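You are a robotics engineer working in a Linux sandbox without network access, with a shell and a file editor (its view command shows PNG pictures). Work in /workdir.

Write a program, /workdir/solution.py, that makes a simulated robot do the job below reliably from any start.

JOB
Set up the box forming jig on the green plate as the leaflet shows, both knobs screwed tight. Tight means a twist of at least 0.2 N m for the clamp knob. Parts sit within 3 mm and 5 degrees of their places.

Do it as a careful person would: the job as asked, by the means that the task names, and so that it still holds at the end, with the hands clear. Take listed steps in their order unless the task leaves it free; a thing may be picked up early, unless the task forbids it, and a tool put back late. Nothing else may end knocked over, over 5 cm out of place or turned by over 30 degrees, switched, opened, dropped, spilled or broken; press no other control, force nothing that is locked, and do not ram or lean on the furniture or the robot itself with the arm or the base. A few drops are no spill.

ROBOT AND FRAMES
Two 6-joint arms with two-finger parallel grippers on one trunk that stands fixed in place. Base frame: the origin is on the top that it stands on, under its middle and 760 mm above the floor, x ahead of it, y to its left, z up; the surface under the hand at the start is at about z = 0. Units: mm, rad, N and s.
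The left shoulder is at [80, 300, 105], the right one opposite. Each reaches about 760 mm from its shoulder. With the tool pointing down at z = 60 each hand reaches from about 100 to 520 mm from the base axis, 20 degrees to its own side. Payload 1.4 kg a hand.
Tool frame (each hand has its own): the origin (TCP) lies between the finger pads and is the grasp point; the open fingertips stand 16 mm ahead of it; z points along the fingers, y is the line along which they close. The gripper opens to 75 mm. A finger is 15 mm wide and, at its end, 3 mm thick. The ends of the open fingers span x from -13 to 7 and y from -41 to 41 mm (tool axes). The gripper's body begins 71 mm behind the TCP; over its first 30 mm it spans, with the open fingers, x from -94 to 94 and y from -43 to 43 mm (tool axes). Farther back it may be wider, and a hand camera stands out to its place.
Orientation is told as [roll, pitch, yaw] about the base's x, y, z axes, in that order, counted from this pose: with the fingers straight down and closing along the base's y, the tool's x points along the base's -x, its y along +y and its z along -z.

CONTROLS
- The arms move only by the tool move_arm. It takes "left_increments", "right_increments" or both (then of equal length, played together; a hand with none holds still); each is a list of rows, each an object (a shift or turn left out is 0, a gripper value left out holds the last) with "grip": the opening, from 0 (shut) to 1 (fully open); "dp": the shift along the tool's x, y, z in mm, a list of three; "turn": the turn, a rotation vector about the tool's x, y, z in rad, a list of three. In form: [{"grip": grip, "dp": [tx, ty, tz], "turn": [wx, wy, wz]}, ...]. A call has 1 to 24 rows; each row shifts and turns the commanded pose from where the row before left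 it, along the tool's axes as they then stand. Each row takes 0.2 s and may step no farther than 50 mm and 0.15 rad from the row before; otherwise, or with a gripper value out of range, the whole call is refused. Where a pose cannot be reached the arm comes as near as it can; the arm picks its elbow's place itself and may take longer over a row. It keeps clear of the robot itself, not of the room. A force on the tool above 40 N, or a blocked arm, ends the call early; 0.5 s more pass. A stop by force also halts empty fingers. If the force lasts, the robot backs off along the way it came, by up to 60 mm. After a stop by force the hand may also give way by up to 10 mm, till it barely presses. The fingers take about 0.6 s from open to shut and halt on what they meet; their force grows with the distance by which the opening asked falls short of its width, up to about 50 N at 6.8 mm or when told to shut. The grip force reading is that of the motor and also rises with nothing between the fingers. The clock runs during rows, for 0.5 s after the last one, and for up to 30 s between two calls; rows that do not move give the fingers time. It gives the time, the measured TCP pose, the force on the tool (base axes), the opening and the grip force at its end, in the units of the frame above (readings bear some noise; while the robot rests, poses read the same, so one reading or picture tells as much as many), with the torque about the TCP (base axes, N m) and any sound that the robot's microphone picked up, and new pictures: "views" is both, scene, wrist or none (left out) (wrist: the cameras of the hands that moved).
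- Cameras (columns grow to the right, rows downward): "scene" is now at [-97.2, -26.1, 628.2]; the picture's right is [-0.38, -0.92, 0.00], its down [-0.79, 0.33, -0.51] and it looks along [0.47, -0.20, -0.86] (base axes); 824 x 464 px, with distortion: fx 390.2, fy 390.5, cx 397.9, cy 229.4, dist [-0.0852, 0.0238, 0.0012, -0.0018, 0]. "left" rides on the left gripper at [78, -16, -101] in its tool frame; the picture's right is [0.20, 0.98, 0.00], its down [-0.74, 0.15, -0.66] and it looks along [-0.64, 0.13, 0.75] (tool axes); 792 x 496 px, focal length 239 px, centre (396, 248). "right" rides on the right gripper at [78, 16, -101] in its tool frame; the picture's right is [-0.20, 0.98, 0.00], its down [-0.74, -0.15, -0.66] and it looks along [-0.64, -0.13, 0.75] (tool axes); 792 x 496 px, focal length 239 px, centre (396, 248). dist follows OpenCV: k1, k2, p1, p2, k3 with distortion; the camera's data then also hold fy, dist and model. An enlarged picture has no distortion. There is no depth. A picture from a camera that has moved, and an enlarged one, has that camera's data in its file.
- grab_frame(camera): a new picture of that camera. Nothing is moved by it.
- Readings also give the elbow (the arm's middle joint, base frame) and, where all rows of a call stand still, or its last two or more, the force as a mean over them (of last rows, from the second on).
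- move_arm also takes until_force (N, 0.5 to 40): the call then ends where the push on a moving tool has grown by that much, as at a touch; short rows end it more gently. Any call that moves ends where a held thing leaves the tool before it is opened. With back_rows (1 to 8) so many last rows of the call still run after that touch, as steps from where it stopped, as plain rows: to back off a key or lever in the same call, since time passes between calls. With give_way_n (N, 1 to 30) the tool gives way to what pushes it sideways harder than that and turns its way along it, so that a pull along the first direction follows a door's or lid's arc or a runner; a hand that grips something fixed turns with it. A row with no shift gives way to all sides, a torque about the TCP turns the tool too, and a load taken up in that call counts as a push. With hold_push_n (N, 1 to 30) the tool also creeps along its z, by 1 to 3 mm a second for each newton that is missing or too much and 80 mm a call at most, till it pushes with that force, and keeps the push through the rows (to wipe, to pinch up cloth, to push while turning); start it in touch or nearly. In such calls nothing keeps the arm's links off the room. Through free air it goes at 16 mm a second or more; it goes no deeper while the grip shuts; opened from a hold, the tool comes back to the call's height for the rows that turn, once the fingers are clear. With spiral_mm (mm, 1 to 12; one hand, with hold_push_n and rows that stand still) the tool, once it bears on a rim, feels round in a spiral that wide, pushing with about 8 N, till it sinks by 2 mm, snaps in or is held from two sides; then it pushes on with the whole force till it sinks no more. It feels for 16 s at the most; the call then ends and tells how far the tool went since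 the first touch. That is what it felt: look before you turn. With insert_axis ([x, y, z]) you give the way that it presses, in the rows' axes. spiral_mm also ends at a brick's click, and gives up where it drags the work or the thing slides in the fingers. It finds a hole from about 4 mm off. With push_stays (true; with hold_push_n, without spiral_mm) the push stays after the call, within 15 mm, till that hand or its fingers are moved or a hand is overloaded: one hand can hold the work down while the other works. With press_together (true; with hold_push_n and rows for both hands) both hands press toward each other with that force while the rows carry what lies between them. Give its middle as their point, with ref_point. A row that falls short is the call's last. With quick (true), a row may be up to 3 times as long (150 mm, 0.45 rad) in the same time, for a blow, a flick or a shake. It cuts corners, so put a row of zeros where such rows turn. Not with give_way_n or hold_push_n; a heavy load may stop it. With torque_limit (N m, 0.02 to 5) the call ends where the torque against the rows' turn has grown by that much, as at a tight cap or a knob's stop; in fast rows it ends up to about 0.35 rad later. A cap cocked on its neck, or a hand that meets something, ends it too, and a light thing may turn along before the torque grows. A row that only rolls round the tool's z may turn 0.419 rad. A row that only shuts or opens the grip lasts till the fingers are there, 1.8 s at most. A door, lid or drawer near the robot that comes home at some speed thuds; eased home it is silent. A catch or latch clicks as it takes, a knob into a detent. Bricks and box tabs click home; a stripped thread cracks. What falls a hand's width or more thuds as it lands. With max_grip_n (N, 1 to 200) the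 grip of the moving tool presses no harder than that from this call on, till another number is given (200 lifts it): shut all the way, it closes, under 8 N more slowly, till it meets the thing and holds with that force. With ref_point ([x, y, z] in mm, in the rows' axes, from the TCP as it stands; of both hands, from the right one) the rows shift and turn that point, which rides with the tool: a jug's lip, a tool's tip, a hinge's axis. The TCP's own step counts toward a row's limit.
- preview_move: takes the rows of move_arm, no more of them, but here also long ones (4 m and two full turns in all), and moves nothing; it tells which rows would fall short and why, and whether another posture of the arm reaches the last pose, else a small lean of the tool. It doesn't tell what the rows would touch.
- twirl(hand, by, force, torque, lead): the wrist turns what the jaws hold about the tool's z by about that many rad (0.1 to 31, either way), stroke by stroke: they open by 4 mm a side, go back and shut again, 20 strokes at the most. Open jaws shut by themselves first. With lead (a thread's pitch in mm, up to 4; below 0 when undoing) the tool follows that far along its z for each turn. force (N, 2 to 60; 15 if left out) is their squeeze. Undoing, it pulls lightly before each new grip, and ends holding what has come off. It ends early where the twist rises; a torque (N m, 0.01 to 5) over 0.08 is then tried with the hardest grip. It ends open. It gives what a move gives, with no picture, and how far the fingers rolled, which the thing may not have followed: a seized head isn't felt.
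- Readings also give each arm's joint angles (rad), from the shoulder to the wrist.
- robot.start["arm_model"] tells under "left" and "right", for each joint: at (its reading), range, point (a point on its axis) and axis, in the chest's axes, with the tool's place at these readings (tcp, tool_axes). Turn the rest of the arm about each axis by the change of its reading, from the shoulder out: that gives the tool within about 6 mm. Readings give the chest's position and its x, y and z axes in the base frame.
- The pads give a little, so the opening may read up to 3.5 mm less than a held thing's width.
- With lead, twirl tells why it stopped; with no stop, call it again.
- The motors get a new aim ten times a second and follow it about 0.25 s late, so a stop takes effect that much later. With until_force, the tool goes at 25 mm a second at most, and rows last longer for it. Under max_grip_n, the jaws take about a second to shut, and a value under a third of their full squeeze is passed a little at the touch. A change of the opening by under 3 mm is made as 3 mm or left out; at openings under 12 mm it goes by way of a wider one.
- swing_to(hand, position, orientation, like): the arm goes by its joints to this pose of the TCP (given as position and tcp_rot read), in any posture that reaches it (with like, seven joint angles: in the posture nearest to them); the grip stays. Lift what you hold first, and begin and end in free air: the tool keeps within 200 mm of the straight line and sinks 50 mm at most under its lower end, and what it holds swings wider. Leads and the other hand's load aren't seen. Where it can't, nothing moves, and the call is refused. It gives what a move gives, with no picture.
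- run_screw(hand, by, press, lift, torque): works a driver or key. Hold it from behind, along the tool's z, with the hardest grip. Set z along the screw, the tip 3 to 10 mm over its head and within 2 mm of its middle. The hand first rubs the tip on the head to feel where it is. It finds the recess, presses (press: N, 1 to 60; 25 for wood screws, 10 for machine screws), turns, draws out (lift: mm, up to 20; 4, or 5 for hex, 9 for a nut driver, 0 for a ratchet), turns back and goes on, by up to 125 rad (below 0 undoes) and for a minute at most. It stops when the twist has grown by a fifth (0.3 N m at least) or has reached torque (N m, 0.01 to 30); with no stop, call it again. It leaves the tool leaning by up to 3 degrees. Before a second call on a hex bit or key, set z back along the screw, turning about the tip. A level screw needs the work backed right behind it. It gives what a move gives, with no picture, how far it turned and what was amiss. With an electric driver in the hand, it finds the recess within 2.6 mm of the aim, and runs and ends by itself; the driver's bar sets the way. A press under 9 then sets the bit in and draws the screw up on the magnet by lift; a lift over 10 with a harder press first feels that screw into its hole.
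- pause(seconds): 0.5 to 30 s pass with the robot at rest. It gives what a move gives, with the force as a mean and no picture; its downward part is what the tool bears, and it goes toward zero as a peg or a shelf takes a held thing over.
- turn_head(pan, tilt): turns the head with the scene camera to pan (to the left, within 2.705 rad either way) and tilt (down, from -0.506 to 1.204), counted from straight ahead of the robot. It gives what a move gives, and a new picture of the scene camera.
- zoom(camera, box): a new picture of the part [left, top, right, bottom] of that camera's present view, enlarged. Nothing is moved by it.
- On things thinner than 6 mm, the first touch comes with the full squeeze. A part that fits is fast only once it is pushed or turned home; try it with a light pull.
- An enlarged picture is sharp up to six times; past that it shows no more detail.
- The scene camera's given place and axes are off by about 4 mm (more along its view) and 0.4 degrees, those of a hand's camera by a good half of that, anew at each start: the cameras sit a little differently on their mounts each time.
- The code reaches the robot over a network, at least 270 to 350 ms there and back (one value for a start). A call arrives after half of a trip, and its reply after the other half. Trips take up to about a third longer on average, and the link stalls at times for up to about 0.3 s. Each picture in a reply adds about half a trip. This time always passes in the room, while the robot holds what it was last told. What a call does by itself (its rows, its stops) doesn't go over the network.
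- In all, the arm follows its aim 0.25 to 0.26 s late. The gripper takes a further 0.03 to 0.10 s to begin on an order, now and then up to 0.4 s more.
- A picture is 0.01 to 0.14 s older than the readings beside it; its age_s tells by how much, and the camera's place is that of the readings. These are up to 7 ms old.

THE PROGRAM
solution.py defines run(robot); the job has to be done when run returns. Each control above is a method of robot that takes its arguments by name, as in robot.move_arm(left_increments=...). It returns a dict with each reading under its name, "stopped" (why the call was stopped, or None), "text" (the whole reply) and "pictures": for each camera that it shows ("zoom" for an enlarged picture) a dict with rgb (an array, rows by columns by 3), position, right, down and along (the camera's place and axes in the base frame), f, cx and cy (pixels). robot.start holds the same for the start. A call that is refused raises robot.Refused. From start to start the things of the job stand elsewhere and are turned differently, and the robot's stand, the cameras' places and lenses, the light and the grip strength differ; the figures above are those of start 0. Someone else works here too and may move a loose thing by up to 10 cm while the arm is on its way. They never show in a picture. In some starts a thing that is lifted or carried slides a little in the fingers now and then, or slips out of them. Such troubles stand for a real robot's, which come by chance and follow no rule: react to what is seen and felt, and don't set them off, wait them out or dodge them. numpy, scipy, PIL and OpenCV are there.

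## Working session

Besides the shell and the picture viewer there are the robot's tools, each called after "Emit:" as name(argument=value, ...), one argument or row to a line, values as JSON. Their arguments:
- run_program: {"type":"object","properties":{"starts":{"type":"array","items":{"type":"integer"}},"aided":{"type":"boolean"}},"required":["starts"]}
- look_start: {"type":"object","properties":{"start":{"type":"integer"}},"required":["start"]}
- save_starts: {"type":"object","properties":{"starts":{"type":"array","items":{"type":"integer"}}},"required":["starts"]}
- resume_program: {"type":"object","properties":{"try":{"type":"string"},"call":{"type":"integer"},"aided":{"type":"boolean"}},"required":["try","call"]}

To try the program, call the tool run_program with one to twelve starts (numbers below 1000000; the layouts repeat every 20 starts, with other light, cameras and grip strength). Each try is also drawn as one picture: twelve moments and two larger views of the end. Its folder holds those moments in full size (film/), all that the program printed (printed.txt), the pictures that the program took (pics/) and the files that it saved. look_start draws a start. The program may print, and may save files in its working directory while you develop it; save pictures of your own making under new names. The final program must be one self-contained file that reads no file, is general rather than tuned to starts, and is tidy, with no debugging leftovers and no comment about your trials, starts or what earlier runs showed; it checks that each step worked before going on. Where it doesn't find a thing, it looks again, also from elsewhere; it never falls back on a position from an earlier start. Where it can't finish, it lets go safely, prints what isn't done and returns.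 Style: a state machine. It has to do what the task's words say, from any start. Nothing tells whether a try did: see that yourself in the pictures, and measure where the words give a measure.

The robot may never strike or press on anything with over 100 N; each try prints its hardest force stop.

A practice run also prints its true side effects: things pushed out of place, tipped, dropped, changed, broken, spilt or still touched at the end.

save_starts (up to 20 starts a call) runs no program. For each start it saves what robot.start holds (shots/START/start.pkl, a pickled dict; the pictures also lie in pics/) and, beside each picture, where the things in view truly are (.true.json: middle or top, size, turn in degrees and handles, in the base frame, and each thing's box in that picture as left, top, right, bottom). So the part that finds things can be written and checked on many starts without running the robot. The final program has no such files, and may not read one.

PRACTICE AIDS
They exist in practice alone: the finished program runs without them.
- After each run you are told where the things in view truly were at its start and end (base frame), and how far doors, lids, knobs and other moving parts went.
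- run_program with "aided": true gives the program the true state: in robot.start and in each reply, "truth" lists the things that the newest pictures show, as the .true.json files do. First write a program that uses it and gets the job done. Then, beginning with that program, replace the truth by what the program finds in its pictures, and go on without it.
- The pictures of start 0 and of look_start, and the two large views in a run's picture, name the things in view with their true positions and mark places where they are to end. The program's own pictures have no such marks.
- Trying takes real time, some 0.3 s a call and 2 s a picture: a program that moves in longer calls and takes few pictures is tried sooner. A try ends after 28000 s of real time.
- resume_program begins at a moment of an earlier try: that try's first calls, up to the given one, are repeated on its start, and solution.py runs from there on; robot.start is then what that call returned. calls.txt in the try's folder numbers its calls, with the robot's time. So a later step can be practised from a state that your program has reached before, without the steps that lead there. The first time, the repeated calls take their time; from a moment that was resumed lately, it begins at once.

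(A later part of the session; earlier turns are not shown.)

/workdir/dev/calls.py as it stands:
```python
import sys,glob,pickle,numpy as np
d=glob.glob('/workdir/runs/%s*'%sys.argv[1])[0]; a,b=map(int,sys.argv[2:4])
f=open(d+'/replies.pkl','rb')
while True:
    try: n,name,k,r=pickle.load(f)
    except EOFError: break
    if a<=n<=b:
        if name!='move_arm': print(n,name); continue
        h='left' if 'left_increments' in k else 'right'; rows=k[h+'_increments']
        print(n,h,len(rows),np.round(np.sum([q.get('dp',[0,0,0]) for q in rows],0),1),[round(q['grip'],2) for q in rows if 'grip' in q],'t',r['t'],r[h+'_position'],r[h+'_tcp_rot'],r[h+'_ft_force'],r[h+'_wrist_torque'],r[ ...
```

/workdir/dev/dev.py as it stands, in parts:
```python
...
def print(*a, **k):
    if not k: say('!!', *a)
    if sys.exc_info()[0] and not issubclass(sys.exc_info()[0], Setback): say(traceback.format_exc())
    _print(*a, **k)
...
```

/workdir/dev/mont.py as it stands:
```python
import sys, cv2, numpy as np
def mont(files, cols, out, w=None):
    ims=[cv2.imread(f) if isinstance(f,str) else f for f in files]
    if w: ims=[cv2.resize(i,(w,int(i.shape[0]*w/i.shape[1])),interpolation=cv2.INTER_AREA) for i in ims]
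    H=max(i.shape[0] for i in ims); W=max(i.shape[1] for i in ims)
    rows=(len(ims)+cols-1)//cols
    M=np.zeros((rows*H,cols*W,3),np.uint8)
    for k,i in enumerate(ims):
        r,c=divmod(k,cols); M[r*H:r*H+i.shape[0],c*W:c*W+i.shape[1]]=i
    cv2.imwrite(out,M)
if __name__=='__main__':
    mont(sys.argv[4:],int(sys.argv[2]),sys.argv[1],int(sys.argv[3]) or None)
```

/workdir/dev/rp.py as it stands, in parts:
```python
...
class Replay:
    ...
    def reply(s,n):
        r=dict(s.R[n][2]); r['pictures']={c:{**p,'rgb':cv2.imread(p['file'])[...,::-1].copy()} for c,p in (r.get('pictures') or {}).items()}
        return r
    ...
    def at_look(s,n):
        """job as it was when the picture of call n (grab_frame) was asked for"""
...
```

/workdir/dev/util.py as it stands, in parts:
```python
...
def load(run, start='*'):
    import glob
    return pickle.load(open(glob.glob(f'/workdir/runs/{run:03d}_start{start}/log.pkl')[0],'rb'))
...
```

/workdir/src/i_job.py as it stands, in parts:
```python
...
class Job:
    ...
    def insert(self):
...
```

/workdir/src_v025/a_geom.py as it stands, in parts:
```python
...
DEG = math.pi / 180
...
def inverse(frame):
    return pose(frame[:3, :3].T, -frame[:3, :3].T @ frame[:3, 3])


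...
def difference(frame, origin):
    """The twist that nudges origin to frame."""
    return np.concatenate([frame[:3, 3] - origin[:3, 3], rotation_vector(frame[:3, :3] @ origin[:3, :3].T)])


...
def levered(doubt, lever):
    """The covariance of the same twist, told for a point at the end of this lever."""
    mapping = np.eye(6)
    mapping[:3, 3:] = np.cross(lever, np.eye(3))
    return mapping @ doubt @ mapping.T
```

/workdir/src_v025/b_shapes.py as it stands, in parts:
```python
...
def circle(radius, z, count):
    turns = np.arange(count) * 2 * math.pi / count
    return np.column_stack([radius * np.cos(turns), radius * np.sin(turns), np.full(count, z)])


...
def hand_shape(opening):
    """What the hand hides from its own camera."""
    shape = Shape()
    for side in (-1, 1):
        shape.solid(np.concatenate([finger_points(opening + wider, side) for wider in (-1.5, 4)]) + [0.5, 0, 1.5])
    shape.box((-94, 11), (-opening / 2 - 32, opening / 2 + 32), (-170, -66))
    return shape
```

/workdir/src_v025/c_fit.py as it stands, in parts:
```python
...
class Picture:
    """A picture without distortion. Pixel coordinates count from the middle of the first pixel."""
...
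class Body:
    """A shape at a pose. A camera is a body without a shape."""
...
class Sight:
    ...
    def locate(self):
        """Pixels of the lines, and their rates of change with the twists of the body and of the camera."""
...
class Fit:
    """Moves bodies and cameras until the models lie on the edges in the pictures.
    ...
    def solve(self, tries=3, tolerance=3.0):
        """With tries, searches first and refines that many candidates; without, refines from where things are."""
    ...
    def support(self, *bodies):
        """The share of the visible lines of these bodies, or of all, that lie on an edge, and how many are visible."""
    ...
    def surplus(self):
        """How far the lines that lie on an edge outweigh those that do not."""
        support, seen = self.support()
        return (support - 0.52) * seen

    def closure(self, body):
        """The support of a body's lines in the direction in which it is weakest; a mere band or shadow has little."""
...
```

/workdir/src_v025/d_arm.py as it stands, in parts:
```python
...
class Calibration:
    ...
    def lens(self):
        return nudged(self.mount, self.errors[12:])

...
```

```bash
cd /workdir; ls runs/026_start121 | grep -E 'v(296|306|310|473|480|484|350)' ; python3 dev/calls.py 026_start121 470 482 | cut -c1-250; cat dev/knobfit.py | head -40; cat > /tmp/m.py <<'E'
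import sys; sys.path.insert(0,'/workdir/dev')
from mont import mont
import cv2
d='/workdir/runs/026_start121/'
ims=[cv2.imread(d+'v%dz.jpg'%n) for n in (296,306,310,473,480,484)]
print([None if i is None else i.shape for i in ims])
import numpy as np
ims=[cv2.resize(i,(528,330)) for i in ims]
cv2.imwrite('/tmp/m.png',np.vstack([np.hstack(ims[:3]),np.hstack(ims[3:])]))
E
python3 /tmp/m.py
```

```text
v296.jpg
v296z.jpg
v306.jpg
v306z.jpg
v310.jpg
v310z.jpg
v350.jpg
v350z.jpg
v473.jpg
v473z.jpg
v480.jpg
v480z.jpg
v484.jpg
v484z.jpg
470 right 4 [ -0.1  -0.  -40.1] [] t 794.8 [237.4, -293.7, 67.3] [0.004, -0.005, 1.806] [-0.8, 0.0, -1.4] [0.03, -0.03, -0.06] 26.0 
471 right 9 [-164.4 -216.2   -3.6] [] t 797.5 [357.4, -56.8, 74.6] [-0.017, -0.009, 2.285] [-3.0, -3.0, -0.7] [-0.01, -0.06, -0.03] 26.0 
472 grab_frame
473 zoom
474 right 2 [ 1.8 -0.1 10. ] [] t 800.2 [359.1, -56.7, 65.7] [-0.007, -0.009, 2.295] [-0.3, -0.2, -0.9] [0.03, -0.02, -0.01] 26.0 
475 right 1 [0.7 1.1 1.1] [] t 801.3 [359.3, -57.4, 65.5] [-0.007, -0.005, 2.287] [-0.1, 0.8, 1.0] [-0.02, 0.01, 0.0] 26.0 
476 right 1 [0.  0.8 0.9] [] t 802.4 [359.9, -58.7, 62.7] [-0.007, -0.009, 2.288] [1.0, 0.0, 0.6] [-0.01, -0.03, -0.02] 26.5 
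477 right 1 [-1.4  0.4 -1.8] [] t 803.4 [358.1, -59.8, 62.9] [0.002, -0.007, 2.288] [0.2, 0.9, -0.1] [0.0, -0.05, 0.02] 26.5 
478 right 1 [-1.  -1.7 -1.6] [] t 804.5 [358.8, -57.5, 64.3] [-0.004, -0.007, 2.295] [-0.5, -1.1, -0.3] [-0.01, -0.03, -0.04] 26.5 
479 grab_frame
480 zoom
481 right 2 [ -0.   0. -15.] [] t 807.3 [357.2, -58.1, 78.3] [-0.002, -0.007, 2.295] [2.3, 2.2, -0.3] [0.02, -0.02, 0.02] 26.2 
482 right 11 [157.4 228.3  13.2] [] t 810.5 [239.8, -294.8, 56.8] [-0.002, -0.23, 1.821] [1.5, 0.4, 1.6] [-0.06, 0.03, 0.0] 26.2 
exec(open('/workdir/dev/rp.py').read())
def knob2(rb=7.3,zb=8.5,zl=9.0,zt=20.2,R=12.92,A=0.6,rh=3.0,Rt=12.92,z0=0.0,Rs=13.2,wl=0.7,sides=0.0):
    shape = Shape()
    shape.post(0, 0, 12, (zl+.3, 20)); shape.post(0, 0, rb-.5, (0.2, zl+.3))
    turns = np.arange(48) * math.pi / 24
    out = np.stack([np.cos(turns), np.sin(turns), 0 * turns], 1)
    for z, facing, weight, r in ((zt, 1, 1.0, Rt), (zl, -1, wl, R)):
        radius = r - A * np.cos(8 * turns)
        way = unit(np.cross(UP, out) * radius[:, None] + out * (8*A * np.sin(8 * turns))[:, None])
        shape.add(out * radius[:, None] + UP * z, way, (UP * facing, np.cross(way, UP)), weight)
    shape.lathe(0, 0, [(0, rb), (zb, rb)])
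    shape.lathe(0, 0, [(zl+1, Rs), (19, Rs)], 0.6)
    shape.ring(0, 0, z0, rb, -1, wall=True)
    shape.ring(0, 0, z0, rh, -1, pitch=1.2)
    shape.paint('dark', np.concatenate([circle(10.5, 20.2, 10), circle(5, 20.2, 4)]), UP)
    shape.paint('dark', np.concatenate([circle(11, zl, 8), circle(5, 0, 6)]), -UP)
    shape.paint_round('dark', 12.5, [14]); shape.paint_round('dark', rb, [2])
    return shape
def zoomed(R,n):
    j,a=R.at_look(n); cam=Body(None,a.model.camera(a.angles)); pic=Picture(R.reply(n)['pictures']['zoom'])
    return j,a,cam,pic
def draw(fit,label=''):
    pic=fit.views[0][0]; im=(255*(pic.rgb[...,::-1]/255.)**0.6).astype(np.uint8).copy()
    c=None
    for s in fit.sights:
        px=s.locate()[0]; c=px.mean(0).astype(int)
        for p,u in zip(px,s.sure): cv2.circle(im,tuple((p*16).round().astype(int)),16,(0,255,0) if u>.5 else (0,0,255),-1,cv2.LINE_AA,4)
    c=np.clip(c if c is not None else pic.size//2,150,pic.size-150); im=im[c[1]-150:c[1]+150,c[0]-150:c[0]+150].copy()
    cv2.putText(im,label,(3,14),0,.45,(0,255,255),1); return im
[(992, 1584, 3), (992, 1584, 3), (992, 1584, 3), (992, 1584, 3), (992, 1584, 3), (992, 1584, 3)]
```

View /tmp/m.png

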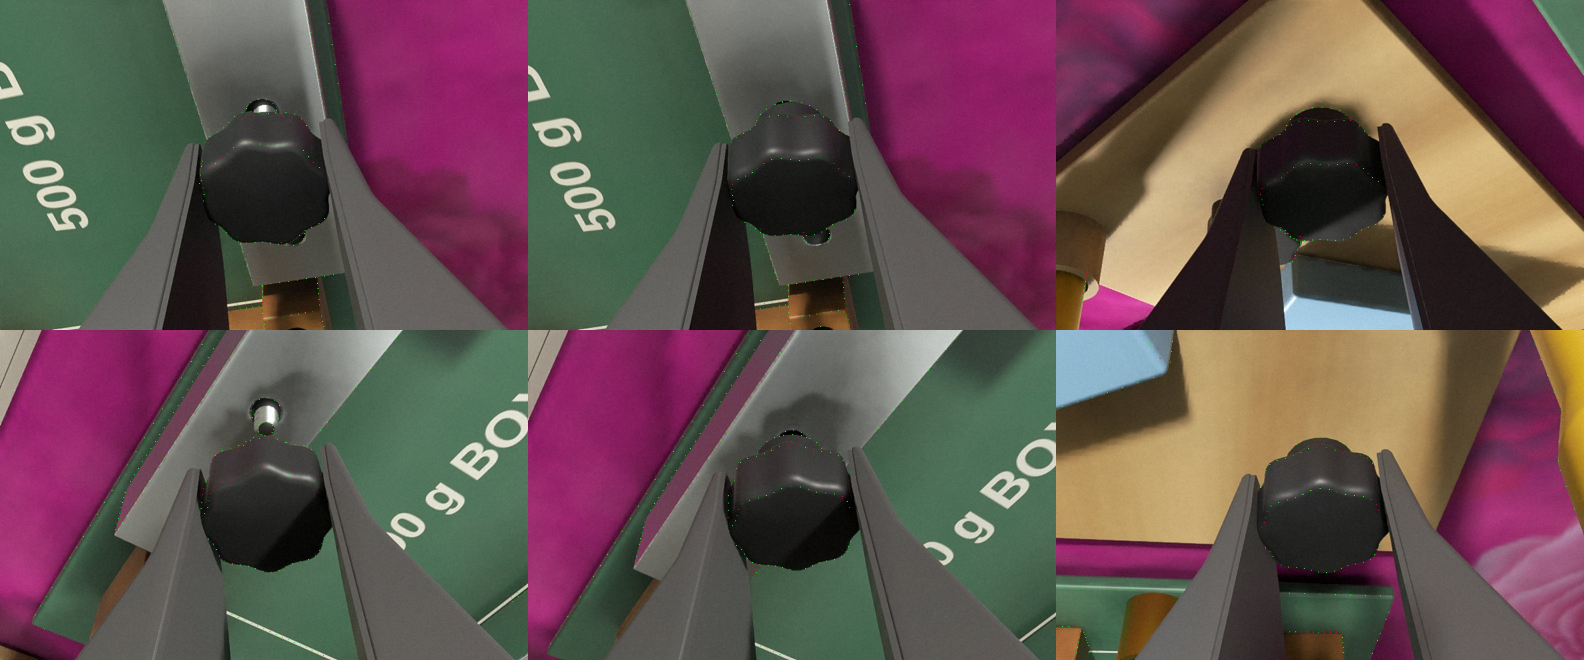

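```bash
cd /workdir; grep -n 'STUD_TOP\|FENCE_TOP' src/b_shapes.py | head -3; for r in runs/02[3456]_*; do echo "$(basename $r) thread=$(grep -c ' thread$' $r/log.txt) retry=$(grep -A2 ' thread$' $r/log.txt | grep -c retry) askew=$(grep -c 'knob does not lie' $r/log.txt) heights=$(grep -A1 ' thread$' $r/log.txt | grep height | awk '{printf "%s ",$2}')"; done; cat src/e_motion.py
```

```text
133:BOARD_TOP, PLATE_TOP, BLOCK_TOP, FENCE_TOP = 8.0, 8.0, 30.0, 24.0
137:PIN_TOP, STUD_TOP, SOCKET_TOP = 22.6, 38.5, 32.6
150:    for places, top in ((PINS, PIN_TOP), (STUDS, STUD_TOP)):
023_start115 thread=3 retry=0 askew=0 heights=6.2 
023_start118 thread=2 retry=0 askew=0 heights=7.6 6.3 
023_start135 thread=2 retry=0 askew=0 heights=6.0 6.5 
023_start80 thread=3 retry=1 askew=0 heights=6.3 20.2 6.0 
023_start83 thread=2 retry=0 askew=0 heights=5.8 6.3 
023_start90 thread=2 retry=0 askew=0 heights=6.0 6.0 
023_start93 thread=2 retry=0 askew=0 heights=6.5 6.8 
023_start98 thread=2 retry=0 askew=0 heights=5.9 5.7 
024_start101 thread=2 retry=0 askew=0 heights=5.1 9.8 
024_start102 thread=2 retry=0 askew=0 heights=6.7 6.2 
024_start104 thread=4 retry=2 askew=0 heights=6.8 19.5 22.7 11.1 
024_start107 thread=2 retry=0 askew=0 heights=6.4 7.8 
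024_start108 thread=3 retry=1 askew=0 heights=6.1 22.9 7.7 
024_start111 thread=8 retry=6 askew=0 heights=22.9 23.8 21.9 22.5 22.8 22.5 6.3 7.8 
024_start112 thread=2 retry=0 askew=0 heights=6.7 5.4 
024_start114 thread=2 retry=0 askew=0 heights=6.6 6.0 
025_start120 thread=2 retry=0 askew=0 heights=6.0 6.9 
025_start122 thread=2 retry=0 askew=0 heights=5.9 5.8 
025_start123 thread=2 retry=0 askew=0 heights=6.3 6.6 
025_start124 thread=2 retry=0 askew=0 heights=6.8 6.6 
025_start130 thread=2 retry=0 askew=0 heights=5.8 5.5 
025_start131 thread=2 retry=0 askew=0 heights=6.3 5.9 
025_start133 thread=2 retry=0 askew=0 heights=6.2 6.0 
025_start137 thread=2 retry=0 askew=0 heights=7.1 6.1 
026_start121 thread=4 retry=2 askew=2 heights=21.9 8.1 22.6 8.1 
026_start125 thread=4 retry=2 askew=0 heights=20.9 22.0 6.8 6.1 
026_start126 thread=3 retry=1 askew=0 heights=4.7 21.9 6.1 
026_start127 thread=3 retry=1 askew=0 heights=22.5 6.3 7.3 
026_start128 thread=2 retry=0 askew=0 heights=6.1 6.1 
026_start129 thread=2 retry=0 askew=0 heights=5.3 6.7 
026_start132 thread=2 retry=0 askew=0 heights=6.2 6.6 
026_start136 thread=12 retry=12 askew=0 heights=21.6 23.9 23.5 23.1 22.6 22.8 22.3 22.2 22.1 21.8 22.0 21.8 
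# ---------------------------------------------------------------- motion

class Setback(Exception):
    """A step did not go as planned."""


class Terrain:
    """A height map of the bench in steps of 1 mm, for keeping the hand and its load clear."""
    CORNER, SIZE = np.array([-150, -850]), (950, 1700)

    def __init__(self, bodies, low=None, floor=BOARD_TOP):
        """Boards may lie anywhere but close to the part low, which shows by its foot how high the ground is."""
        self.heights, self.widened = np.full(self.SIZE, floor, np.float32), {}
        if low is not None:
            corners = carry(low.pose, low.shape.corners)
            (x0, y0), (x1, y1) = self.cells(corners.min(0) - 35), self.cells(corners.max(0) + 35)
            self.heights[x0:x1, y0:y1] = np.clip(corners[:, 2].min(), 0, floor)
        for body in bodies:
            for planes, middle, radius, _ in body.shape.solids:
                normals = planes[:, :3] @ body.pose[:3, :3].T
                self.draw(normals, planes[:, 3] - normals @ body.pose[:3, 3], carry(body.pose, middle), radius)

    def cells(self, points):
        return np.clip(np.round(points[..., :2] - self.CORNER).astype(int), 0, np.array(self.SIZE) - 1)

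    def draw(self, normals, offsets, middle, radius):
        (x0, y0), (x1, y1) = self.cells(middle - radius), self.cells(middle + radius + 1)
        x, y = np.arange(x0, x1)[:, None] + self.CORNER[0], np.arange(y0, y1)[None] + self.CORNER[1]
        top, bottom = np.inf, -np.inf
        for (a, b, c), d in zip(normals, offsets):
            level = -(a * x + b * y + d) / (c if abs(c) > 1e-4 else 1e-4)
            top, bottom = (top, np.maximum(bottom, level)) if c < -1e-4 else (np.minimum(top, level), bottom)
        patch = self.heights[x0:x1, y0:y1]
        patch[:] = np.where(top > bottom, np.maximum(patch, top), patch)

    def gap(self, frames, points, margin):
        """For each pose: how high the points lie above whatever stands within the margin of them."""
        if margin not in self.widened:
            disc = cv2.getStructuringElement(cv2.MORPH_ELLIPSE, (2 * margin + 1,) * 2)
            self.widened[margin] = cv2.dilate(self.heights, disc)
        world = points @ np.swapaxes(frames[..., :3, :3], -1, -2) + frames[..., None, :3, 3]
        cells = self.cells(world)
        return (world[..., 2] - self.widened[margin][cells[..., 0], cells[..., 1]]).min(-1)


class Arm:
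    """Moves one hand. Poses are true ones. Each move adds to the motors' aim what the last reading still lacks."""
    SLACK, OPEN, TOUCH = 0.04, 75.0, 10.0

    def __init__(self, robot, name):
        self.robot, self.name, self.chain = robot, name, Chain(robot.start, name)
        self.note(robot.start)
        read = read_pose(robot.start, name)
        self.model = Calibration(self.chain, inverse(read) @ Picture(robot.start['pictures'][name]).told)
        self.model.learn(self.model.hand, self.angles, read, spread(8, 8, 4, 4))
        self.outward = math.copysign(1, self.chain.foot[1])
        self.parked, self.load, self.shunned = False, None, []

    def note(self, reply):
        self.angles = self.chain.angles(read_pose(reply, self.name))
        self.width, self.torque = reply[self.name + '_grip_width'], reply[self.name + '_wrist_torque'][2]
        self.touching = reply[self.name + '_ft_force'][2] > self.TOUCH

    @property
    def pose(self):
        return self.model.hand(self.angles)

    def body(self):
        """The arm as it stands, roughly."""
        shape, chain = Shape(), self.chain
        elbow = chain.shoulder + chain.upper * np.exp(-1j * self.angles[1])
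        end = elbow + chain.fore * np.exp(-1j * self.angles[1:3].sum())
        joints = [carry(flat(*chain.foot, -self.angles[0]), [p.real, 0, p.imag]) for p in (chain.shoulder, elbow, end)]
        for a, b in zip(joints, joints[1:]):
            shape.solid(np.concatenate([joint + circle(40, z, 8) for joint in (a, b) for z in (-25, 25)]))
        shape.solid(carry(self.pose, hand_points(self.width)))
        return Body(shape, np.eye(4))

    def picture(self):
        return Picture(self.robot.grab_frame(camera=self.name)['pictures'][self.name])

    def slack(self, frames):
        return self.chain.slack(self.model.angles(frames))

    def play(self, rows, **options):
        """Runs the rows and tells whether the torque limit ended them; any other stop is a setback."""
        self.parked = False
        for i in range(0, len(rows), 24):
            reply = self.robot.move_arm(**{self.name + '_increments': rows[i:i + 24]}, **options)
            self.note(reply)
            stopped = reply['stopped']
            if stopped and 'torque_limit' in options and 'torque' in stopped:
                return True
            if self.load and (self.width < self.load.width - 7 or 'left the tool' in (stopped or '')):
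                self.load = None
                raise Setback('the part has left the %s hand' % self.name)
            if stopped:
                raise Setback(stopped)
        return False

    def rows(self, legs, step):
        """Rows along legs of closely spaced motor angles; each leg begins and ends gently."""
        rows, here = [], self.chain.frames(self.angles)
        for leg in legs:
            if np.isnan(leg).any() or self.chain.slack(leg[-1]) < min(self.chain.slack(leg[0]), 0) - 0.01:
                raise Setback('the way is out of reach')
            frames = self.chain.frames(leg)
            twists = np.array([difference(b, a) for a, b in zip(frames, frames[1:])])
            effort = (np.linalg.norm(twists.reshape(-1, 2, 3), axis=2) / [step, 0.13]).max(1)
            effort = np.concatenate([[0], np.cumsum(effort + 1e-9)])
            paces = np.ones(math.ceil(effort[-1] + 1) if effort[-1] > 0.5 else 1)
            paces[[0, -1]] = 0.5
            marks = np.cumsum(paces) / paces.sum() * effort[-1]
            for frame in self.chain.frames(np.column_stack([np.interp(marks, effort, joint) for joint in leg.T])):
                move = inverse(here) @ frame
                rows.append({'dp': move[:3, 3].tolist(), 'turn': rotation_vector(move[:3, :3]).tolist()})
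                here = frame
        return rows

    def shift(self, target, step=20.0, **options):
        """Moves in a straight line."""
        here = self.pose
        frames = np.array([between(here, target, share) for share in np.linspace(0, 1, 30)])
        return self.play(self.rows([self.model.angles(frames)], step), **options)

    def nudge(self, height):
        """Raises or lowers the aim; the soft joints turn what the hand cannot follow into a push."""
        self.shift(raised(self.pose, height), 6.0)

    def settle(self, target, tolerance=0.8):
        """Corrects for the joints' friction and sag until the hand is at the target or bears on something below."""
        for _ in range(6):
            gap = difference(target, self.pose)
            if length(gap[:2]) < tolerance and abs(gap[2]) < 1.5 * tolerance and length(gap[3:]) < tolerance * DEG:
                return
            if self.touching and gap[2] < 0:
                break
            self.shift(target)
        gap = difference(target, self.pose)
        if length(gap[:3]) > 6 or length(gap[3:]) > 5 * DEG:
            raise Setback('the %s hand does not reach its aim' % self.name)

    def upward(self, frame, height):
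        """Motor angles on the way up from a pose; the hand leans and then moves outward where it has to."""
        out = unit((frame[:3, 3] - self.chain.foot) * [1, 1, 0])
        leans = np.array([nudged(frame, np.append(out * 150 * max(share - 0.6, 0), np.cross(out, UP) * min(share, 0.9)))
                          for share in np.arange(0, 1.8, 0.03)])
        frames = np.repeat(leans[None], 12, 0)
        frames[:, :, 2, 3] = np.linspace(frame[2, 3], max(height, frame[2, 3]), 12)[:, None]
        angles = self.model.angles(frames)
        slack = self.chain.slack(angles)
        slack = np.minimum(slack, min(self.SLACK, slack[0, 0]))
        return angles[np.arange(12), slack.argmax(1)]

    def travel(self, target, terrain):
        """Goes up, across and down to the target, as low as is clear for the hand and its load."""
        here, points = self.pose, hand_points(self.width)
        if self.load:
            points = np.concatenate([points, carry(self.load.pose, self.load.shape.points())])
        for height in np.arange(max(here[2, 3], target[2, 3]), 300, 12):
            up, down = self.upward(here, height), self.upward(target, height)[::-1]
            across = np.linspace(up[-1], down[0], 80)
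            if terrain.gap(self.model.hand(across), points, 12).min() > 12:
                break
        else:
            raise Setback('there is no clear way')
        self.play(self.rows([leg for leg in (up, across, down) if not np.abs(leg[-1] - leg[0]).max() < 0.003], 40.0))

    def grip(self, opening):
        self.play([{'grip': float(np.clip(opening / self.OPEN, 0, 1))}])

    def park(self, terrain):
        """Swings out to its own side, clear of the other arm and of the scene camera's view."""
        if not self.parked:
            swung = flat(*self.chain.foot, self.outward * 88 * DEG)
            self.travel(swung @ pose(rotation([0, -25 * DEG, 0]) @ DOWN, [390, 0, 190]), terrain)
            self.parked = True
```

```bash
cd /workdir; for r in runs/026_start12[567]; do echo $r; grep '!! FAULT' $r/log.txt; grep -B3 -A2 ' thread$' $r/log.txt | cut -c1-200 | grep -v '^--' ; done; cat dev/faults.py | head -50
```

```text
runs/026_start125
!! FAULT blind stick
#202 t=336 aim
  v204 2.3s plate 0.79/224 C [-0.2  0.1 -0.4  0.  -0.1  0.1] held 0.67/60 slip [ 0.4  0.  -1.4 -0.1  5.   0.1] off [ 1.9 -4.3 25.1 -4.9 -0.4 -0.6] 
  v212 2.3s plate 0.82/201 C [-0.1  0.3 -0.3  0.  -0.   0. ] held 0.65/56 slip [ 0.5 -0.1 -1.3 -0.2  4.7  0.1] off [-0.6 -0.6 10.4  0.5  0.   0. ] 
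#212 t=346 thread
  height 20.9 [0.5, 1.0, 0.4]
#217 t=359 retry
  v233 2.0s plate 0.81/204 C [ 0.6 -0.   0.   0.1 -0.  -0.1] held 0.61/56 slip [-0.1 -0.2 -0.2 -0.2  0.2 -0.3] off [ 0.3  1.4  9.6  4.5 -0.2  0.6] 
  v237 2.2s plate 0.82/189 C [ 0.2 -0.1 -0.3  0.  -0.  -0.1] held 0.68/60 slip [ 0.5  0.1 -1.7 -0.2  6.1  0.8] off [ 0.1 -1.8 11.7 -5.4  0.  -1.1] 
  v241 2.2s plate 0.81/205 C [ 0.4  0.   0.1  0.1  0.  -0.1] held 0.65/60 slip [ 0.4  0.  -1.5 -0.3  5.9  1.2] off [ 0.1 -0.3  9.7 -0.1  0.2 -0.1] 
#241 t=386 thread
  height 22.0 [-1.4, -2.2, -0.8]
#246 t=399 retry
  v276 1.8s plate 0.82/204 C [ 0.4 -0.  -0.1  0.   0.  -0.1] held 0.62/61 slip [ 0.1 -0.1 -0.5 -0.2 -0.2 -0.5] off [-1.4  1.5 11.1  6.   0.2  1.3] 
  v283 0.5s plate 0.83/186 C [-0.3  0.1  0.  -0.  -0.1 -0. ] held 0.69/63 slip [-0.   0.1 -1.3 -0.2  5.3  0.7] off [ 0.  -3.9 10.5 -5.6  0.1 -1.1] 
  v290 2.0s plate 0.81/202 C [ 0.   0.4 -0.   0.1 -0.   0. ] held 0.64/60 slip [ 0.1  0.1 -1.4 -0.2  5.4  1.2] off [-0.1 -1.4 11.   0.2 -0.1 -0.4] 
#290 t=447 thread
  height 6.8 [1.7, 0.8, 2.1]
#294 t=457 release
#402 t=708 aim
  v404 2.1s plate 0.84/234 C [-0.7  0.1  0.1  0.  -0.1  0.1] held 0.65/62 slip [ 0.5  0.  -0.  -0.   0.7 -0.1] off [ 0.4  0.8 22.2 -0.8 -0.1  0.2] 
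  v412 2.2s plate 0.85/199 C [ 0.4 -0.2  0.2  0.1 -0.1 -0. ] held 0.65/61 slip [ 0.5  0.1 -0.   0.1  0.6 -0.6] off [-0.4  0.3 11.5  0.2 -0.3  0.6] 
#412 t=717 thread
  height 6.1 [3.0, 0.3, 0.1]
#416 t=728 release
runs/026_start126
!! FAULT plate shift
  v232 2.4s plate 0.79/221 C [-0.7  0.6 -0.4  0.1 -0.   0.1] held 0.67/63 slip [ 0.8  0.2 -0.8 -0.1  0.1 -0.4] off [ 2.9 -4.1 23.4 -0.3  0.4 -0.2] 
  v238 2.2s plate 0.83/189 C [-0.2 -0.1 -0.1  0.  -0.  -0.2] held 0.62/65 slip [ 0.5  0.   0.6  0.   0.5 -2.4] off [-0.7  1.3  9.1 -0.3  0.   2.4] 
  v241 2.3s plate 0.82/190 C [ 0.  -0.  -0.1  0.1  0.  -0.3] held 0.62/61 slip [ 0.2  0.1  0.8 -0.   0.6 -2.2] off [-0.1  0.3  9.8  0.1  0.3  0.3] 
#241 t=390 thread
  height 4.7 [0.6, 0.4, -3.3]
#245 t=400 release
  v355 0.5s plate 0.82/225 C [-0.6  0.4  0.8  0.1 -0.1 -0.1] held 0.72/59 slip [-0.3  0.4  0.1  0.1 -0.4 -1. ] off [-0.1 -1.1 21.2  0.2 -0.1  0.9] 
  v362 0.4s plate 0.85/194 C [ 0.4 -0.6  0.1  0.1 -0.1 -0.2] held 0.71/59 slip [-0.9  0.3  1.  -0.2  0.4  1. ] off [-1.   1.2 10.2 -0.7  0.3 -1.9] 
  v367 0.5s plate 0.85/194 C [ 0.2 -0.4  0.2  0.  -0.  -0.2] held 0.69/59 slip [-0.1  0.5  0.3 -0.  -0.3  1.1] off [-0.1 -0.5 11.   0.7 -0.2 -0.4] 
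#367 t=656 thread
  height 21.9 [0.8, 0.9, 0.6]
#372 t=667 retry
#374 t=670 aim
  v376 0.5s plate 0.84/201 C [ 0.1  0.3  0.3  0.2 -0.  -0.1] held 0.71/59 slip [-1.1  0.2  1.7 -0.1  0.5  1.4] off [ 0.7 -0.4 14.  -0.7 -0.1 -0.1] 
  v384 0.5s plate 0.84/196 C [ 0.3 -0.5 -0.   0.  -0.  -0.2] held 0.70/59 slip [-0.8  0.4  1.4 -0.2  0.7  1.5] off [ 0.2  0.8 11.2 -0.1  0.1 -0.2] 
#384 t=678 thread
  height 6.1 [1.8, 0.3, 0.5]
#388 t=687 release
runs/026_start127
!! FAULT bias stick
#188 t=310 aim
  v190 2.0s plate 0.81/216 C [-0.8  0.4 -0.3 -0.   0.1  0.1] held 0.67/57 slip [-0.  -0.2 -0.8 -0.2  5.1  0.8] off [ 1.2 -3.5 22.8 -5.2  0.2 -1.5] 
  v194 0.5s plate 0.83/198 C [-0.3  0.5 -0.2  0.   0.   0. ] held 0.66/56 slip [-0.  -0.3 -0.8 -0.2  5.1  0.7] off [-0.7 -0.  10.6 -0.  -0.2  0.6] 
#194 t=315 thread
  height 22.5 [0.9, 1.3, 0.5]
#199 t=326 retry
#202 t=330 aim
  v204 2.2s plate 0.82/203 C [ 0.2 -0.  -0.2  0.   0.   0. ] held 0.61/59 slip [-1.3 -0.5  0.9  0.   0.7 -0.3] off [-0.8  2.9  9.9  4.2 -0.1  1.1] 
  v208 2.4s plate 0.82/185 C [ 0.4 -0.5 -0.4 -0.1 -0.  -0.1] held 0.61/57 slip [-1.2 -0.5  0.8 -0.   0.7  0. ] off [-0.2 -0.  10.7  0.1  0.1 -0.3] 
#208 t=336 thread
  height 6.3 [-1.6, 0.5, 0.0]
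#212 t=347 release
  v320 2.0s plate 0.83/229 C [-0.1  0.5  0.   0.1  0.   0. ] held 0.66/57 slip [ 1.6 -0.2 -0.4  0.  -0.2 -0.5] off [ 0.9 -3.1 22.5  0.2 -0.1  0.2] 
  v326 2.2s plate 0.85/192 C [-0.4  0.7  0.1  0.1  0.1  0.2] held 0.67/62 slip [ 2.2 -0.3  1.3 -0.5  0.3  3.4] off [ 0.3 -0.5  8.2 -0.6  0.5 -4. ] 
  v332 0.4s plate 0.85/191 C [ 0.2 -0.2 -0.1  0.   0.   0.1] held 0.68/61 slip [ 2.5 -0.3  1.  -0.4  0.2  3. ] off [-0.6  0.6 11.4 -0.  -0.   0.7] 
#332 t=605 thread
  height 7.3 [1.3, -0.6, 1.4]
#336 t=614 release


def experiment(job):
    """Practice only: forces faults, to try the rare paths."""
    for mode in range(100):
        try: os.mkdir('/workdir/out/mode%d' % mode); break
        except FileExistsError: pass
    name = ['blind stick', 'bias fence', 'bias knob forever', 'plate shift', 'bias former', 'bias stick', 'skip block', 'bias block'][mode % 8]
    print('FAULT', name)
    if name == 'blind stick':
        find = Finder.find
        Finder.find = lambda s, kind, *a: [] if kind == 'stick' else find(s, kind, *a)
        search = Job.search
        def search2(s): s.searches = max(s.searches, 5); return search(s)
        Job.search = search2
    if name.startswith('bias'):
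        goal = Job.goal
        if 'forever' in name: Job.SETBACKS = 2
        def goal2(s, h):
            on = s.plan.slot and s.plan.part.kind == name.split()[1] and ('forever' in name or not getattr(s, 'failed', 0))
            return pose(None, np.array([5.0, 6.0, 0]) * bool(on)) @ goal(s, h)
        Job.goal = goal2
        recover = Job.recover
        def recover2(s):
            if s.plan and s.plan.part.kind == name.split()[1]: s.failed = 1
            return recover(s)
        Job.recover = recover2
    if name in ('plate shift', 'skip block'):
        choose = Job.choose; todo = [1]
        def choose2(s):
            b = s.bench
            if sum(x.done for x in b.slots) == 3 and todo and todo.pop():
                say('!! INJECTED', name)
                if name == 'plate shift': b.move_jig(nudged(b.plate.pose, np.array([25, 50, 0, 0, 0, 0.2])))
                else:
                    part = next(p for p in b.loose if p.kind == 'block'); b.empty('block')[0].take(b.plate, Part('block', part.pose)); b.loose.remove(part); b.fixed.append(part); s.hidden = part
            return choose(s)
        Job.choose = choose2
        survey = Job.survey
        def survey2(s):
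            s.bench.fixed = s.bench.fixed[:2]
            return survey(s)
        Job.survey = survey2
        inspect = Job.inspect
        def inspect2(s):
            s.bench.fixed = s.bench.fixed[:2]
            return inspect(s)
        Job.inspect = inspect2
    job.run()
```

```bash
cd /workdir; cat > /tmp/m.py <<'E'
exec(open('/workdir/dev/knobfit.py').read())
ims=[]
for run,ns in (('026_start125',(204,233,237)),('026_start127',(190,204,320))):
    R=Replay(run)
    for n in ns:
        j,a=R.at_look(n); load=a.load; lens=Body(None,a.model.lens())
        pic=Picture(R.reply(n)['pictures']['zoom']); riders=[Body(hand_shape(a.width), inverse(lens.pose))]
        for slide,swing in ((2.5,0.7),(6,12)):
            body=Body(load.shape,load.taken)
            doubt=np.diag(np.array([slide,1.2,slide,0.7*DEG,swing*DEG,5*DEG])**2)
            fit=Fit([(pic,lens)],[body],{body:levered(doubt,load.taken[:3,3])},(),riders).solve(6)
            d=difference(body.pose,load.taken)
            print(run,n,slide,'closure %.2f surplus %.1f'%(fit.closure(body),fit.surplus()),fit.support(),np.round(d[:3],1),np.round(d[3:]/DEG,1))
            px=np.concatenate([s.locate()[0] for s in fit.sights]); c=px.mean(0).astype(int)
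            im=(255*(pic.rgb[...,::-1]/255.)**0.55).astype(np.uint8).copy()
            for s in fit.sights:
                for p,u in zip(s.locate()[0],s.sure): cv2.circle(im,tuple((p*16).round().astype(int)),20,(0,255,0) if u>.5 else (0,0,255),-1,cv2.LINE_AA,4)
            im=im[c[1]-130:c[1]+130,c[0]-130:c[0]+130].copy(); cv2.putText(im,'%d %.2f p%.1f'%(n,fit.closure(body),d[4]/DEG),(3,14),0,.5,(0,255,255),1); ims.append(im)
cv2.imwrite('/tmp/m.png',np.vstack([np.hstack(ims[:6]),np.hstack(ims[6:])]))
E
python3 /tmp/m.py
```

```text
026_start125 204 2.5 closure 0.48 surplus 6.2 (0.6296440931639113, 56.6) [ 0.2 -0.2 -0.4] [-0.1  0.4 -1. ]
026_start125 204 6 closure 0.61 surplus 9.1 (0.6687609288129931, 60.900000000000006) [ 2.1  0.1 -1.5] [-0.1  5.   0.1]
026_start125 233 2.5 closure 0.50 surplus 5.4 (0.6151942981922569, 56.900000000000006) [ 0.1 -0.2 -0.1] [-0.3 -0.2 -0.6]
026_start125 233 6 closure 0.55 surplus 5.6 (0.6179338103805484, 56.900000000000006) [ 2.1 -0.  -1.2] [-0.2  5.4  1.3]
026_start125 237 2.5 closure 0.51 surplus 5.6 (0.6222990418383625, 54.900000000000006) [-0.1 -0.2  0.2] [ 0.1  0.4 -0.4]
026_start125 237 6 closure 0.62 surplus 10.5 (0.6906041123455519, 61.6) [ 2.8  0.1 -1.8] [-0.2  6.2  0.6]
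026_start127 190 2.5 closure 0.45 surplus 3.8 (0.5873645405769202, 55.900000000000006) [ 0.1 -0.4  0. ] [-0.   0.4  0.1]
026_start127 190 6 closure 0.60 surplus 8.7 (0.6696786134807651, 57.900000000000006) [ 1.7 -0.1 -0.8] [-0.2  5.1  0.8]
026_start127 204 2.5 closure 0.54 surplus 5.2 (0.6070266372261892, 59.6) [-1.1 -0.5  0.9] [ 0.   0.7 -0.3]
026_start127 204 6 closure 0.62 surplus 11.3 (0.6990520535022479, 62.900000000000006) [ 1.3 -0.4 -0.4] [0.1 7.9 0. ]
026_start127 320 2.5 closure 0.61 surplus 7.9 (0.6585448465403768, 57.2) [ 1.5 -0.2 -0.4] [ 0.  -0.2 -0.5]
026_start127 320 6 closure 0.58 surplus 10.5 (0.6936334013582424, 60.6) [ 2.4 -0.2 -0.6] [-0.3  4.8  0.2]
```

View /tmp/m.png

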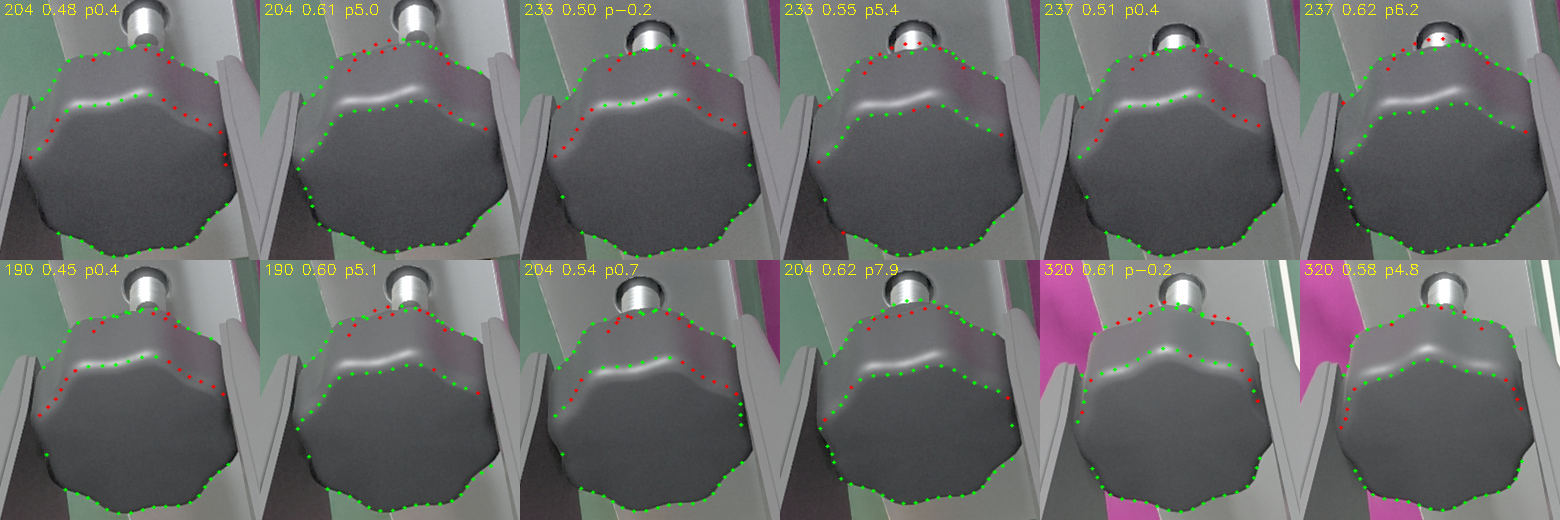

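```bash
cd /workdir; sed -n 1,128p src/b_shapes.py; grep -n 'def knob_shape' -A26 src/b_shapes.py
```

```text
# ---------------------------------------------------------------- models of the things

# For each colour, one or more ranges of hue (degrees), saturation and the logarithm of brightness.
ANY = (-180, 540)
COLOURS = {'green': [((115, 170), (0.15, 0.6), (3.3, 5.4))],
           'orange': [((10, 28), (0.3, 0.9), (3.2, 5.6))],
           'blue': [((190, 222), (0.15, 0.55), (4.7, 5.6))],
           'red': [((-9, 9), (0.4, 1), (3.7, 5.6))],
           'yellow': [((35, 56), (0.5, 1), (3.5, 5.6))],
           'bright': [(ANY, (0, 0.13), (4.6, 5.6))],
           'paper': [(ANY, (0, 0.2), (4.85, 5.6))],
           'dark': [(ANY, (0, 0.17), (0, 4.5)), (ANY, (0, 0.36), (0, 3.8))],
           'hole': [(ANY, (0, 1), (0, 4.2))]}


def lattice(x, y, z):
    return np.stack(np.meshgrid(x, y, z), -1).reshape(-1, 3).astype(float)


def circle(radius, z, count):
    turns = np.arange(count) * 2 * math.pi / count
    return np.column_stack([radius * np.cos(turns), radius * np.sin(turns), np.full(count, z)])


class Shape:
    """Convex solids, which hide what lies behind them, and the lines and spots of colour that a camera can see."""
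    sunk = -np.inf

    def __init__(self):
        self.solids, self.corners, self.lathes = [], np.zeros((0, 3)), np.zeros((0, 6))
        self.lines, self.spots = np.zeros((0, 14)), np.zeros((0, 7))

    def solid(self, points):
        points = np.asarray(points, float)
        middle = points.mean(0)
        planes = np.unique(ConvexHull(points).equations.round(5), axis=0)
        self.solids.append((planes, middle, np.linalg.norm(points - middle, axis=1).max(), points))
        self.corners = np.concatenate([self.corners, points])

    def box(self, x, y, z):
        self.solid([(a, b, c) for a in x for b in y for c in z])

    def post(self, x, y, radius, z):
        self.solid(np.concatenate([circle(radius, height, 12) + [x, y, 0] for height in z]))

    def add(self, points, directions, faces, weight, stripe=0.0):
        columns = [points, directions, [stripe, weight], faces[0], faces[1]]
        columns = [np.broadcast_to(column, (len(points), np.shape(column)[-1])) for column in columns]
        self.lines = np.concatenate([self.lines, np.concatenate(columns, 1)])

    def line(self, start, end, faces, weight=1.0, stripe=0.0, pitch=3.0):
        start, end = np.asarray(start, float), np.asarray(end, float)
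        count = max(2, round(length(end - start) / pitch))
        shares = (np.arange(count) + 1.0) / (count + 1)
        self.add(start + shares[:, None] * (end - start), unit(end - start), faces, weight, stripe)

    def ring(self, x, y, z, radius, facing=1, weight=1.0, wall=False, pitch=2.0):
        out = circle(1, 0, max(12, round(2 * math.pi * radius / pitch)))
        self.add([x, y, z] + radius * out, np.cross(UP, out), (UP * facing, out if wall else UP * facing), weight)

    def prism(self, outline, low, high, weights=(1.0, 1.0, 1.0), pitch=3.0):
        """The top, upright and bottom edges of an outline that runs anticlockwise."""
        outline = [np.array([x, y, 0.0]) for x, y in outline]
        sides = [unit(np.cross(b - a, UP)) for a, b in zip(outline, outline[1:] + outline[:1])]
        for i, (a, b) in enumerate(zip(outline, outline[1:] + outline[:1])):
            edges = ((a + UP * high, b + UP * high, UP), (a + UP * low, a + UP * high, sides[i - 1]),
                     (a + UP * low, b + UP * low, -UP))
            for (start, end, other), weight in zip(edges, weights):
                if weight:
                    self.line(start, end, (sides[i], other), weight, pitch=pitch)

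    def lathe(self, x, y, profile, weight=1.0):
        """A turned surface given as (z, radius) pairs; its outline depends on the viewpoint."""
        z = np.arange(profile[0][0] + 0.5, profile[-1][0], 0.05 if len(profile) > 2 else 1.0)
        radius = np.interp(z, *np.transpose(profile))
        slope = gaussian_filter1d(np.gradient(radius, z), 4, mode='nearest')
        self.lathes = np.concatenate([self.lathes, np.transpose(np.broadcast_arrays(x, y, z, radius, slope, weight))])

    def paint(self, colour, points, normals):
        points = np.asarray(points, float)
        number = np.full((len(points), 1), list(COLOURS).index(colour))
        columns = [points, np.broadcast_to(normals, points.shape), number]
        self.spots = np.concatenate([self.spots, np.concatenate(columns, 1)])

    def paint_round(self, colour, radius, heights):
        points = np.concatenate([circle(radius, z, 10) for z in heights])
        self.paint(colour, points, unit(points * [1, 1, 0]))

    def points(self):
        return np.concatenate([self.corners, self.lines[::3, :3]])

    def outermost(self):
        return self.corners[ConvexHull(self.corners).vertices]

    def colour(self):
        return np.bincount(self.spots[:, 6].astype(int)).argmax()

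    def join(self, other, frame):
        """Adds another shape at this pose, which must be upright if that shape has turned surfaces."""
        for _, _, _, points in other.solids:
            self.solid(carry(frame, points))
        lines, spots, lathes = other.lines.copy(), other.spots.copy(), other.lathes.copy()
        for table, vectors in ((lines, (3, 8, 11)), (spots, (3,)), (lathes, ())):
            table[:, :3] = carry(frame, table[:, :3])
            for i in vectors:
                table[:, i:i + 3] = table[:, i:i + 3] @ frame[:3, :3].T
        self.lines, self.spots = np.concatenate([self.lines, lines]), np.concatenate([self.spots, spots])
        self.lathes = np.concatenate([self.lathes, lathes])

    def lines_from(self, eye):
        """Rows of point, direction, stripe width and weight of the lines that face the eye."""
        toward = unit(eye - self.lines[:, :3])
        facing = np.maximum((toward * self.lines[:, 8:11]).sum(1), (toward * self.lines[:, 11:14]).sum(1))
        result = [self.lines[facing > 0.08, :8]]
        x, y, z, radius, slope, weight = self.lathes.T
        cosine = (radius + slope * (eye[2] - z)) / np.maximum(np.hypot(eye[0] - x, eye[1] - y), 1e-6)
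        for side in (-1, 1) if len(z) else ():
            turn = np.arctan2(eye[1] - y, eye[0] - x) + side * np.arccos(np.clip(cosine, -1, 1))
            out = np.stack([np.cos(turn), np.sin(turn), 0 * turn], 1)
            points = np.stack([x, y, z], 1) + radius[:, None] * out
            way = unit(np.cross(out - slope[:, None] * UP, eye - points))
            rows = np.column_stack([points, way, 0 * z, weight])[np.abs(cosine) < 1]
            run = np.cumsum(np.linalg.norm(np.cross(np.diff(rows[:, :3], axis=0), unit(eye)), axis=1))
            result.append(rows[1:][np.diff(run // 1.5, prepend=-1) > 0])
        return np.concatenate(result)


195:def knob_shape():
196-    """A head with eight lobes on a round boss."""
197-    shape = Shape()
198-    shape.post(0, 0, 12.3, (9.9, 20.3))
199-    shape.post(0, 0, 7.1, (0.2, 9.9))
200-    turns, out = np.arange(48) * math.pi / 24, circle(1, 0, 48)
201-    for z, facing, middle, weight in ((20.6, 1, 13.1, 1.0), (9.6, -1, 13.45, 0.7)):
202-        radius = middle - 0.6 * np.cos(8 * turns)
203-        way = unit(np.cross(UP, out) * radius[:, None] + out * (4.8 * np.sin(8 * turns))[:, None])
204-        shape.add(out * radius[:, None] + UP * z, way, (UP * facing, np.cross(way, UP)), weight)
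205-    shape.lathe(0, 0, [(0, 7.65), (7.7, 7.65)])
206-    shape.lathe(0, 0, [(10.6, 13.6), (19.4, 13.6)], 0.6)
207-    shape.ring(0, 0, 0, 7.65, -1, wall=True)
208-    shape.ring(0, 0, 0, 3.05, -1, pitch=1.2)
209-    shape.paint('dark', np.concatenate([circle(10.5, 20.6, 10), circle(5, 20.6, 4)]), UP)
210-    shape.paint('dark', np.concatenate([circle(11, 9.6, 8), circle(5, 0, 6)]), -UP)
211-    shape.paint_round('dark', 12.7, [15])
212-    shape.paint_round('dark', 7.6, [2])
213-    return shape
214-
215-
216-def former_shape():
217-    shape = Shape()
218-    shape.box((-88.4, 88.4), (-53.4, 53.4), (0, 17.7))
219-    shape.prism(rectangle(88.65, 53.65), 0, 18.0, (1, 0.5, 0.5), pitch=4)
220-    shape.box((-37, 37), (-9.4, 9.4), (18, 49))
221-    shape.prism(rectangle(37.4, 9.8), 18.2, 49.4, (0.3, 0.2, 0.5), pitch=4)
```

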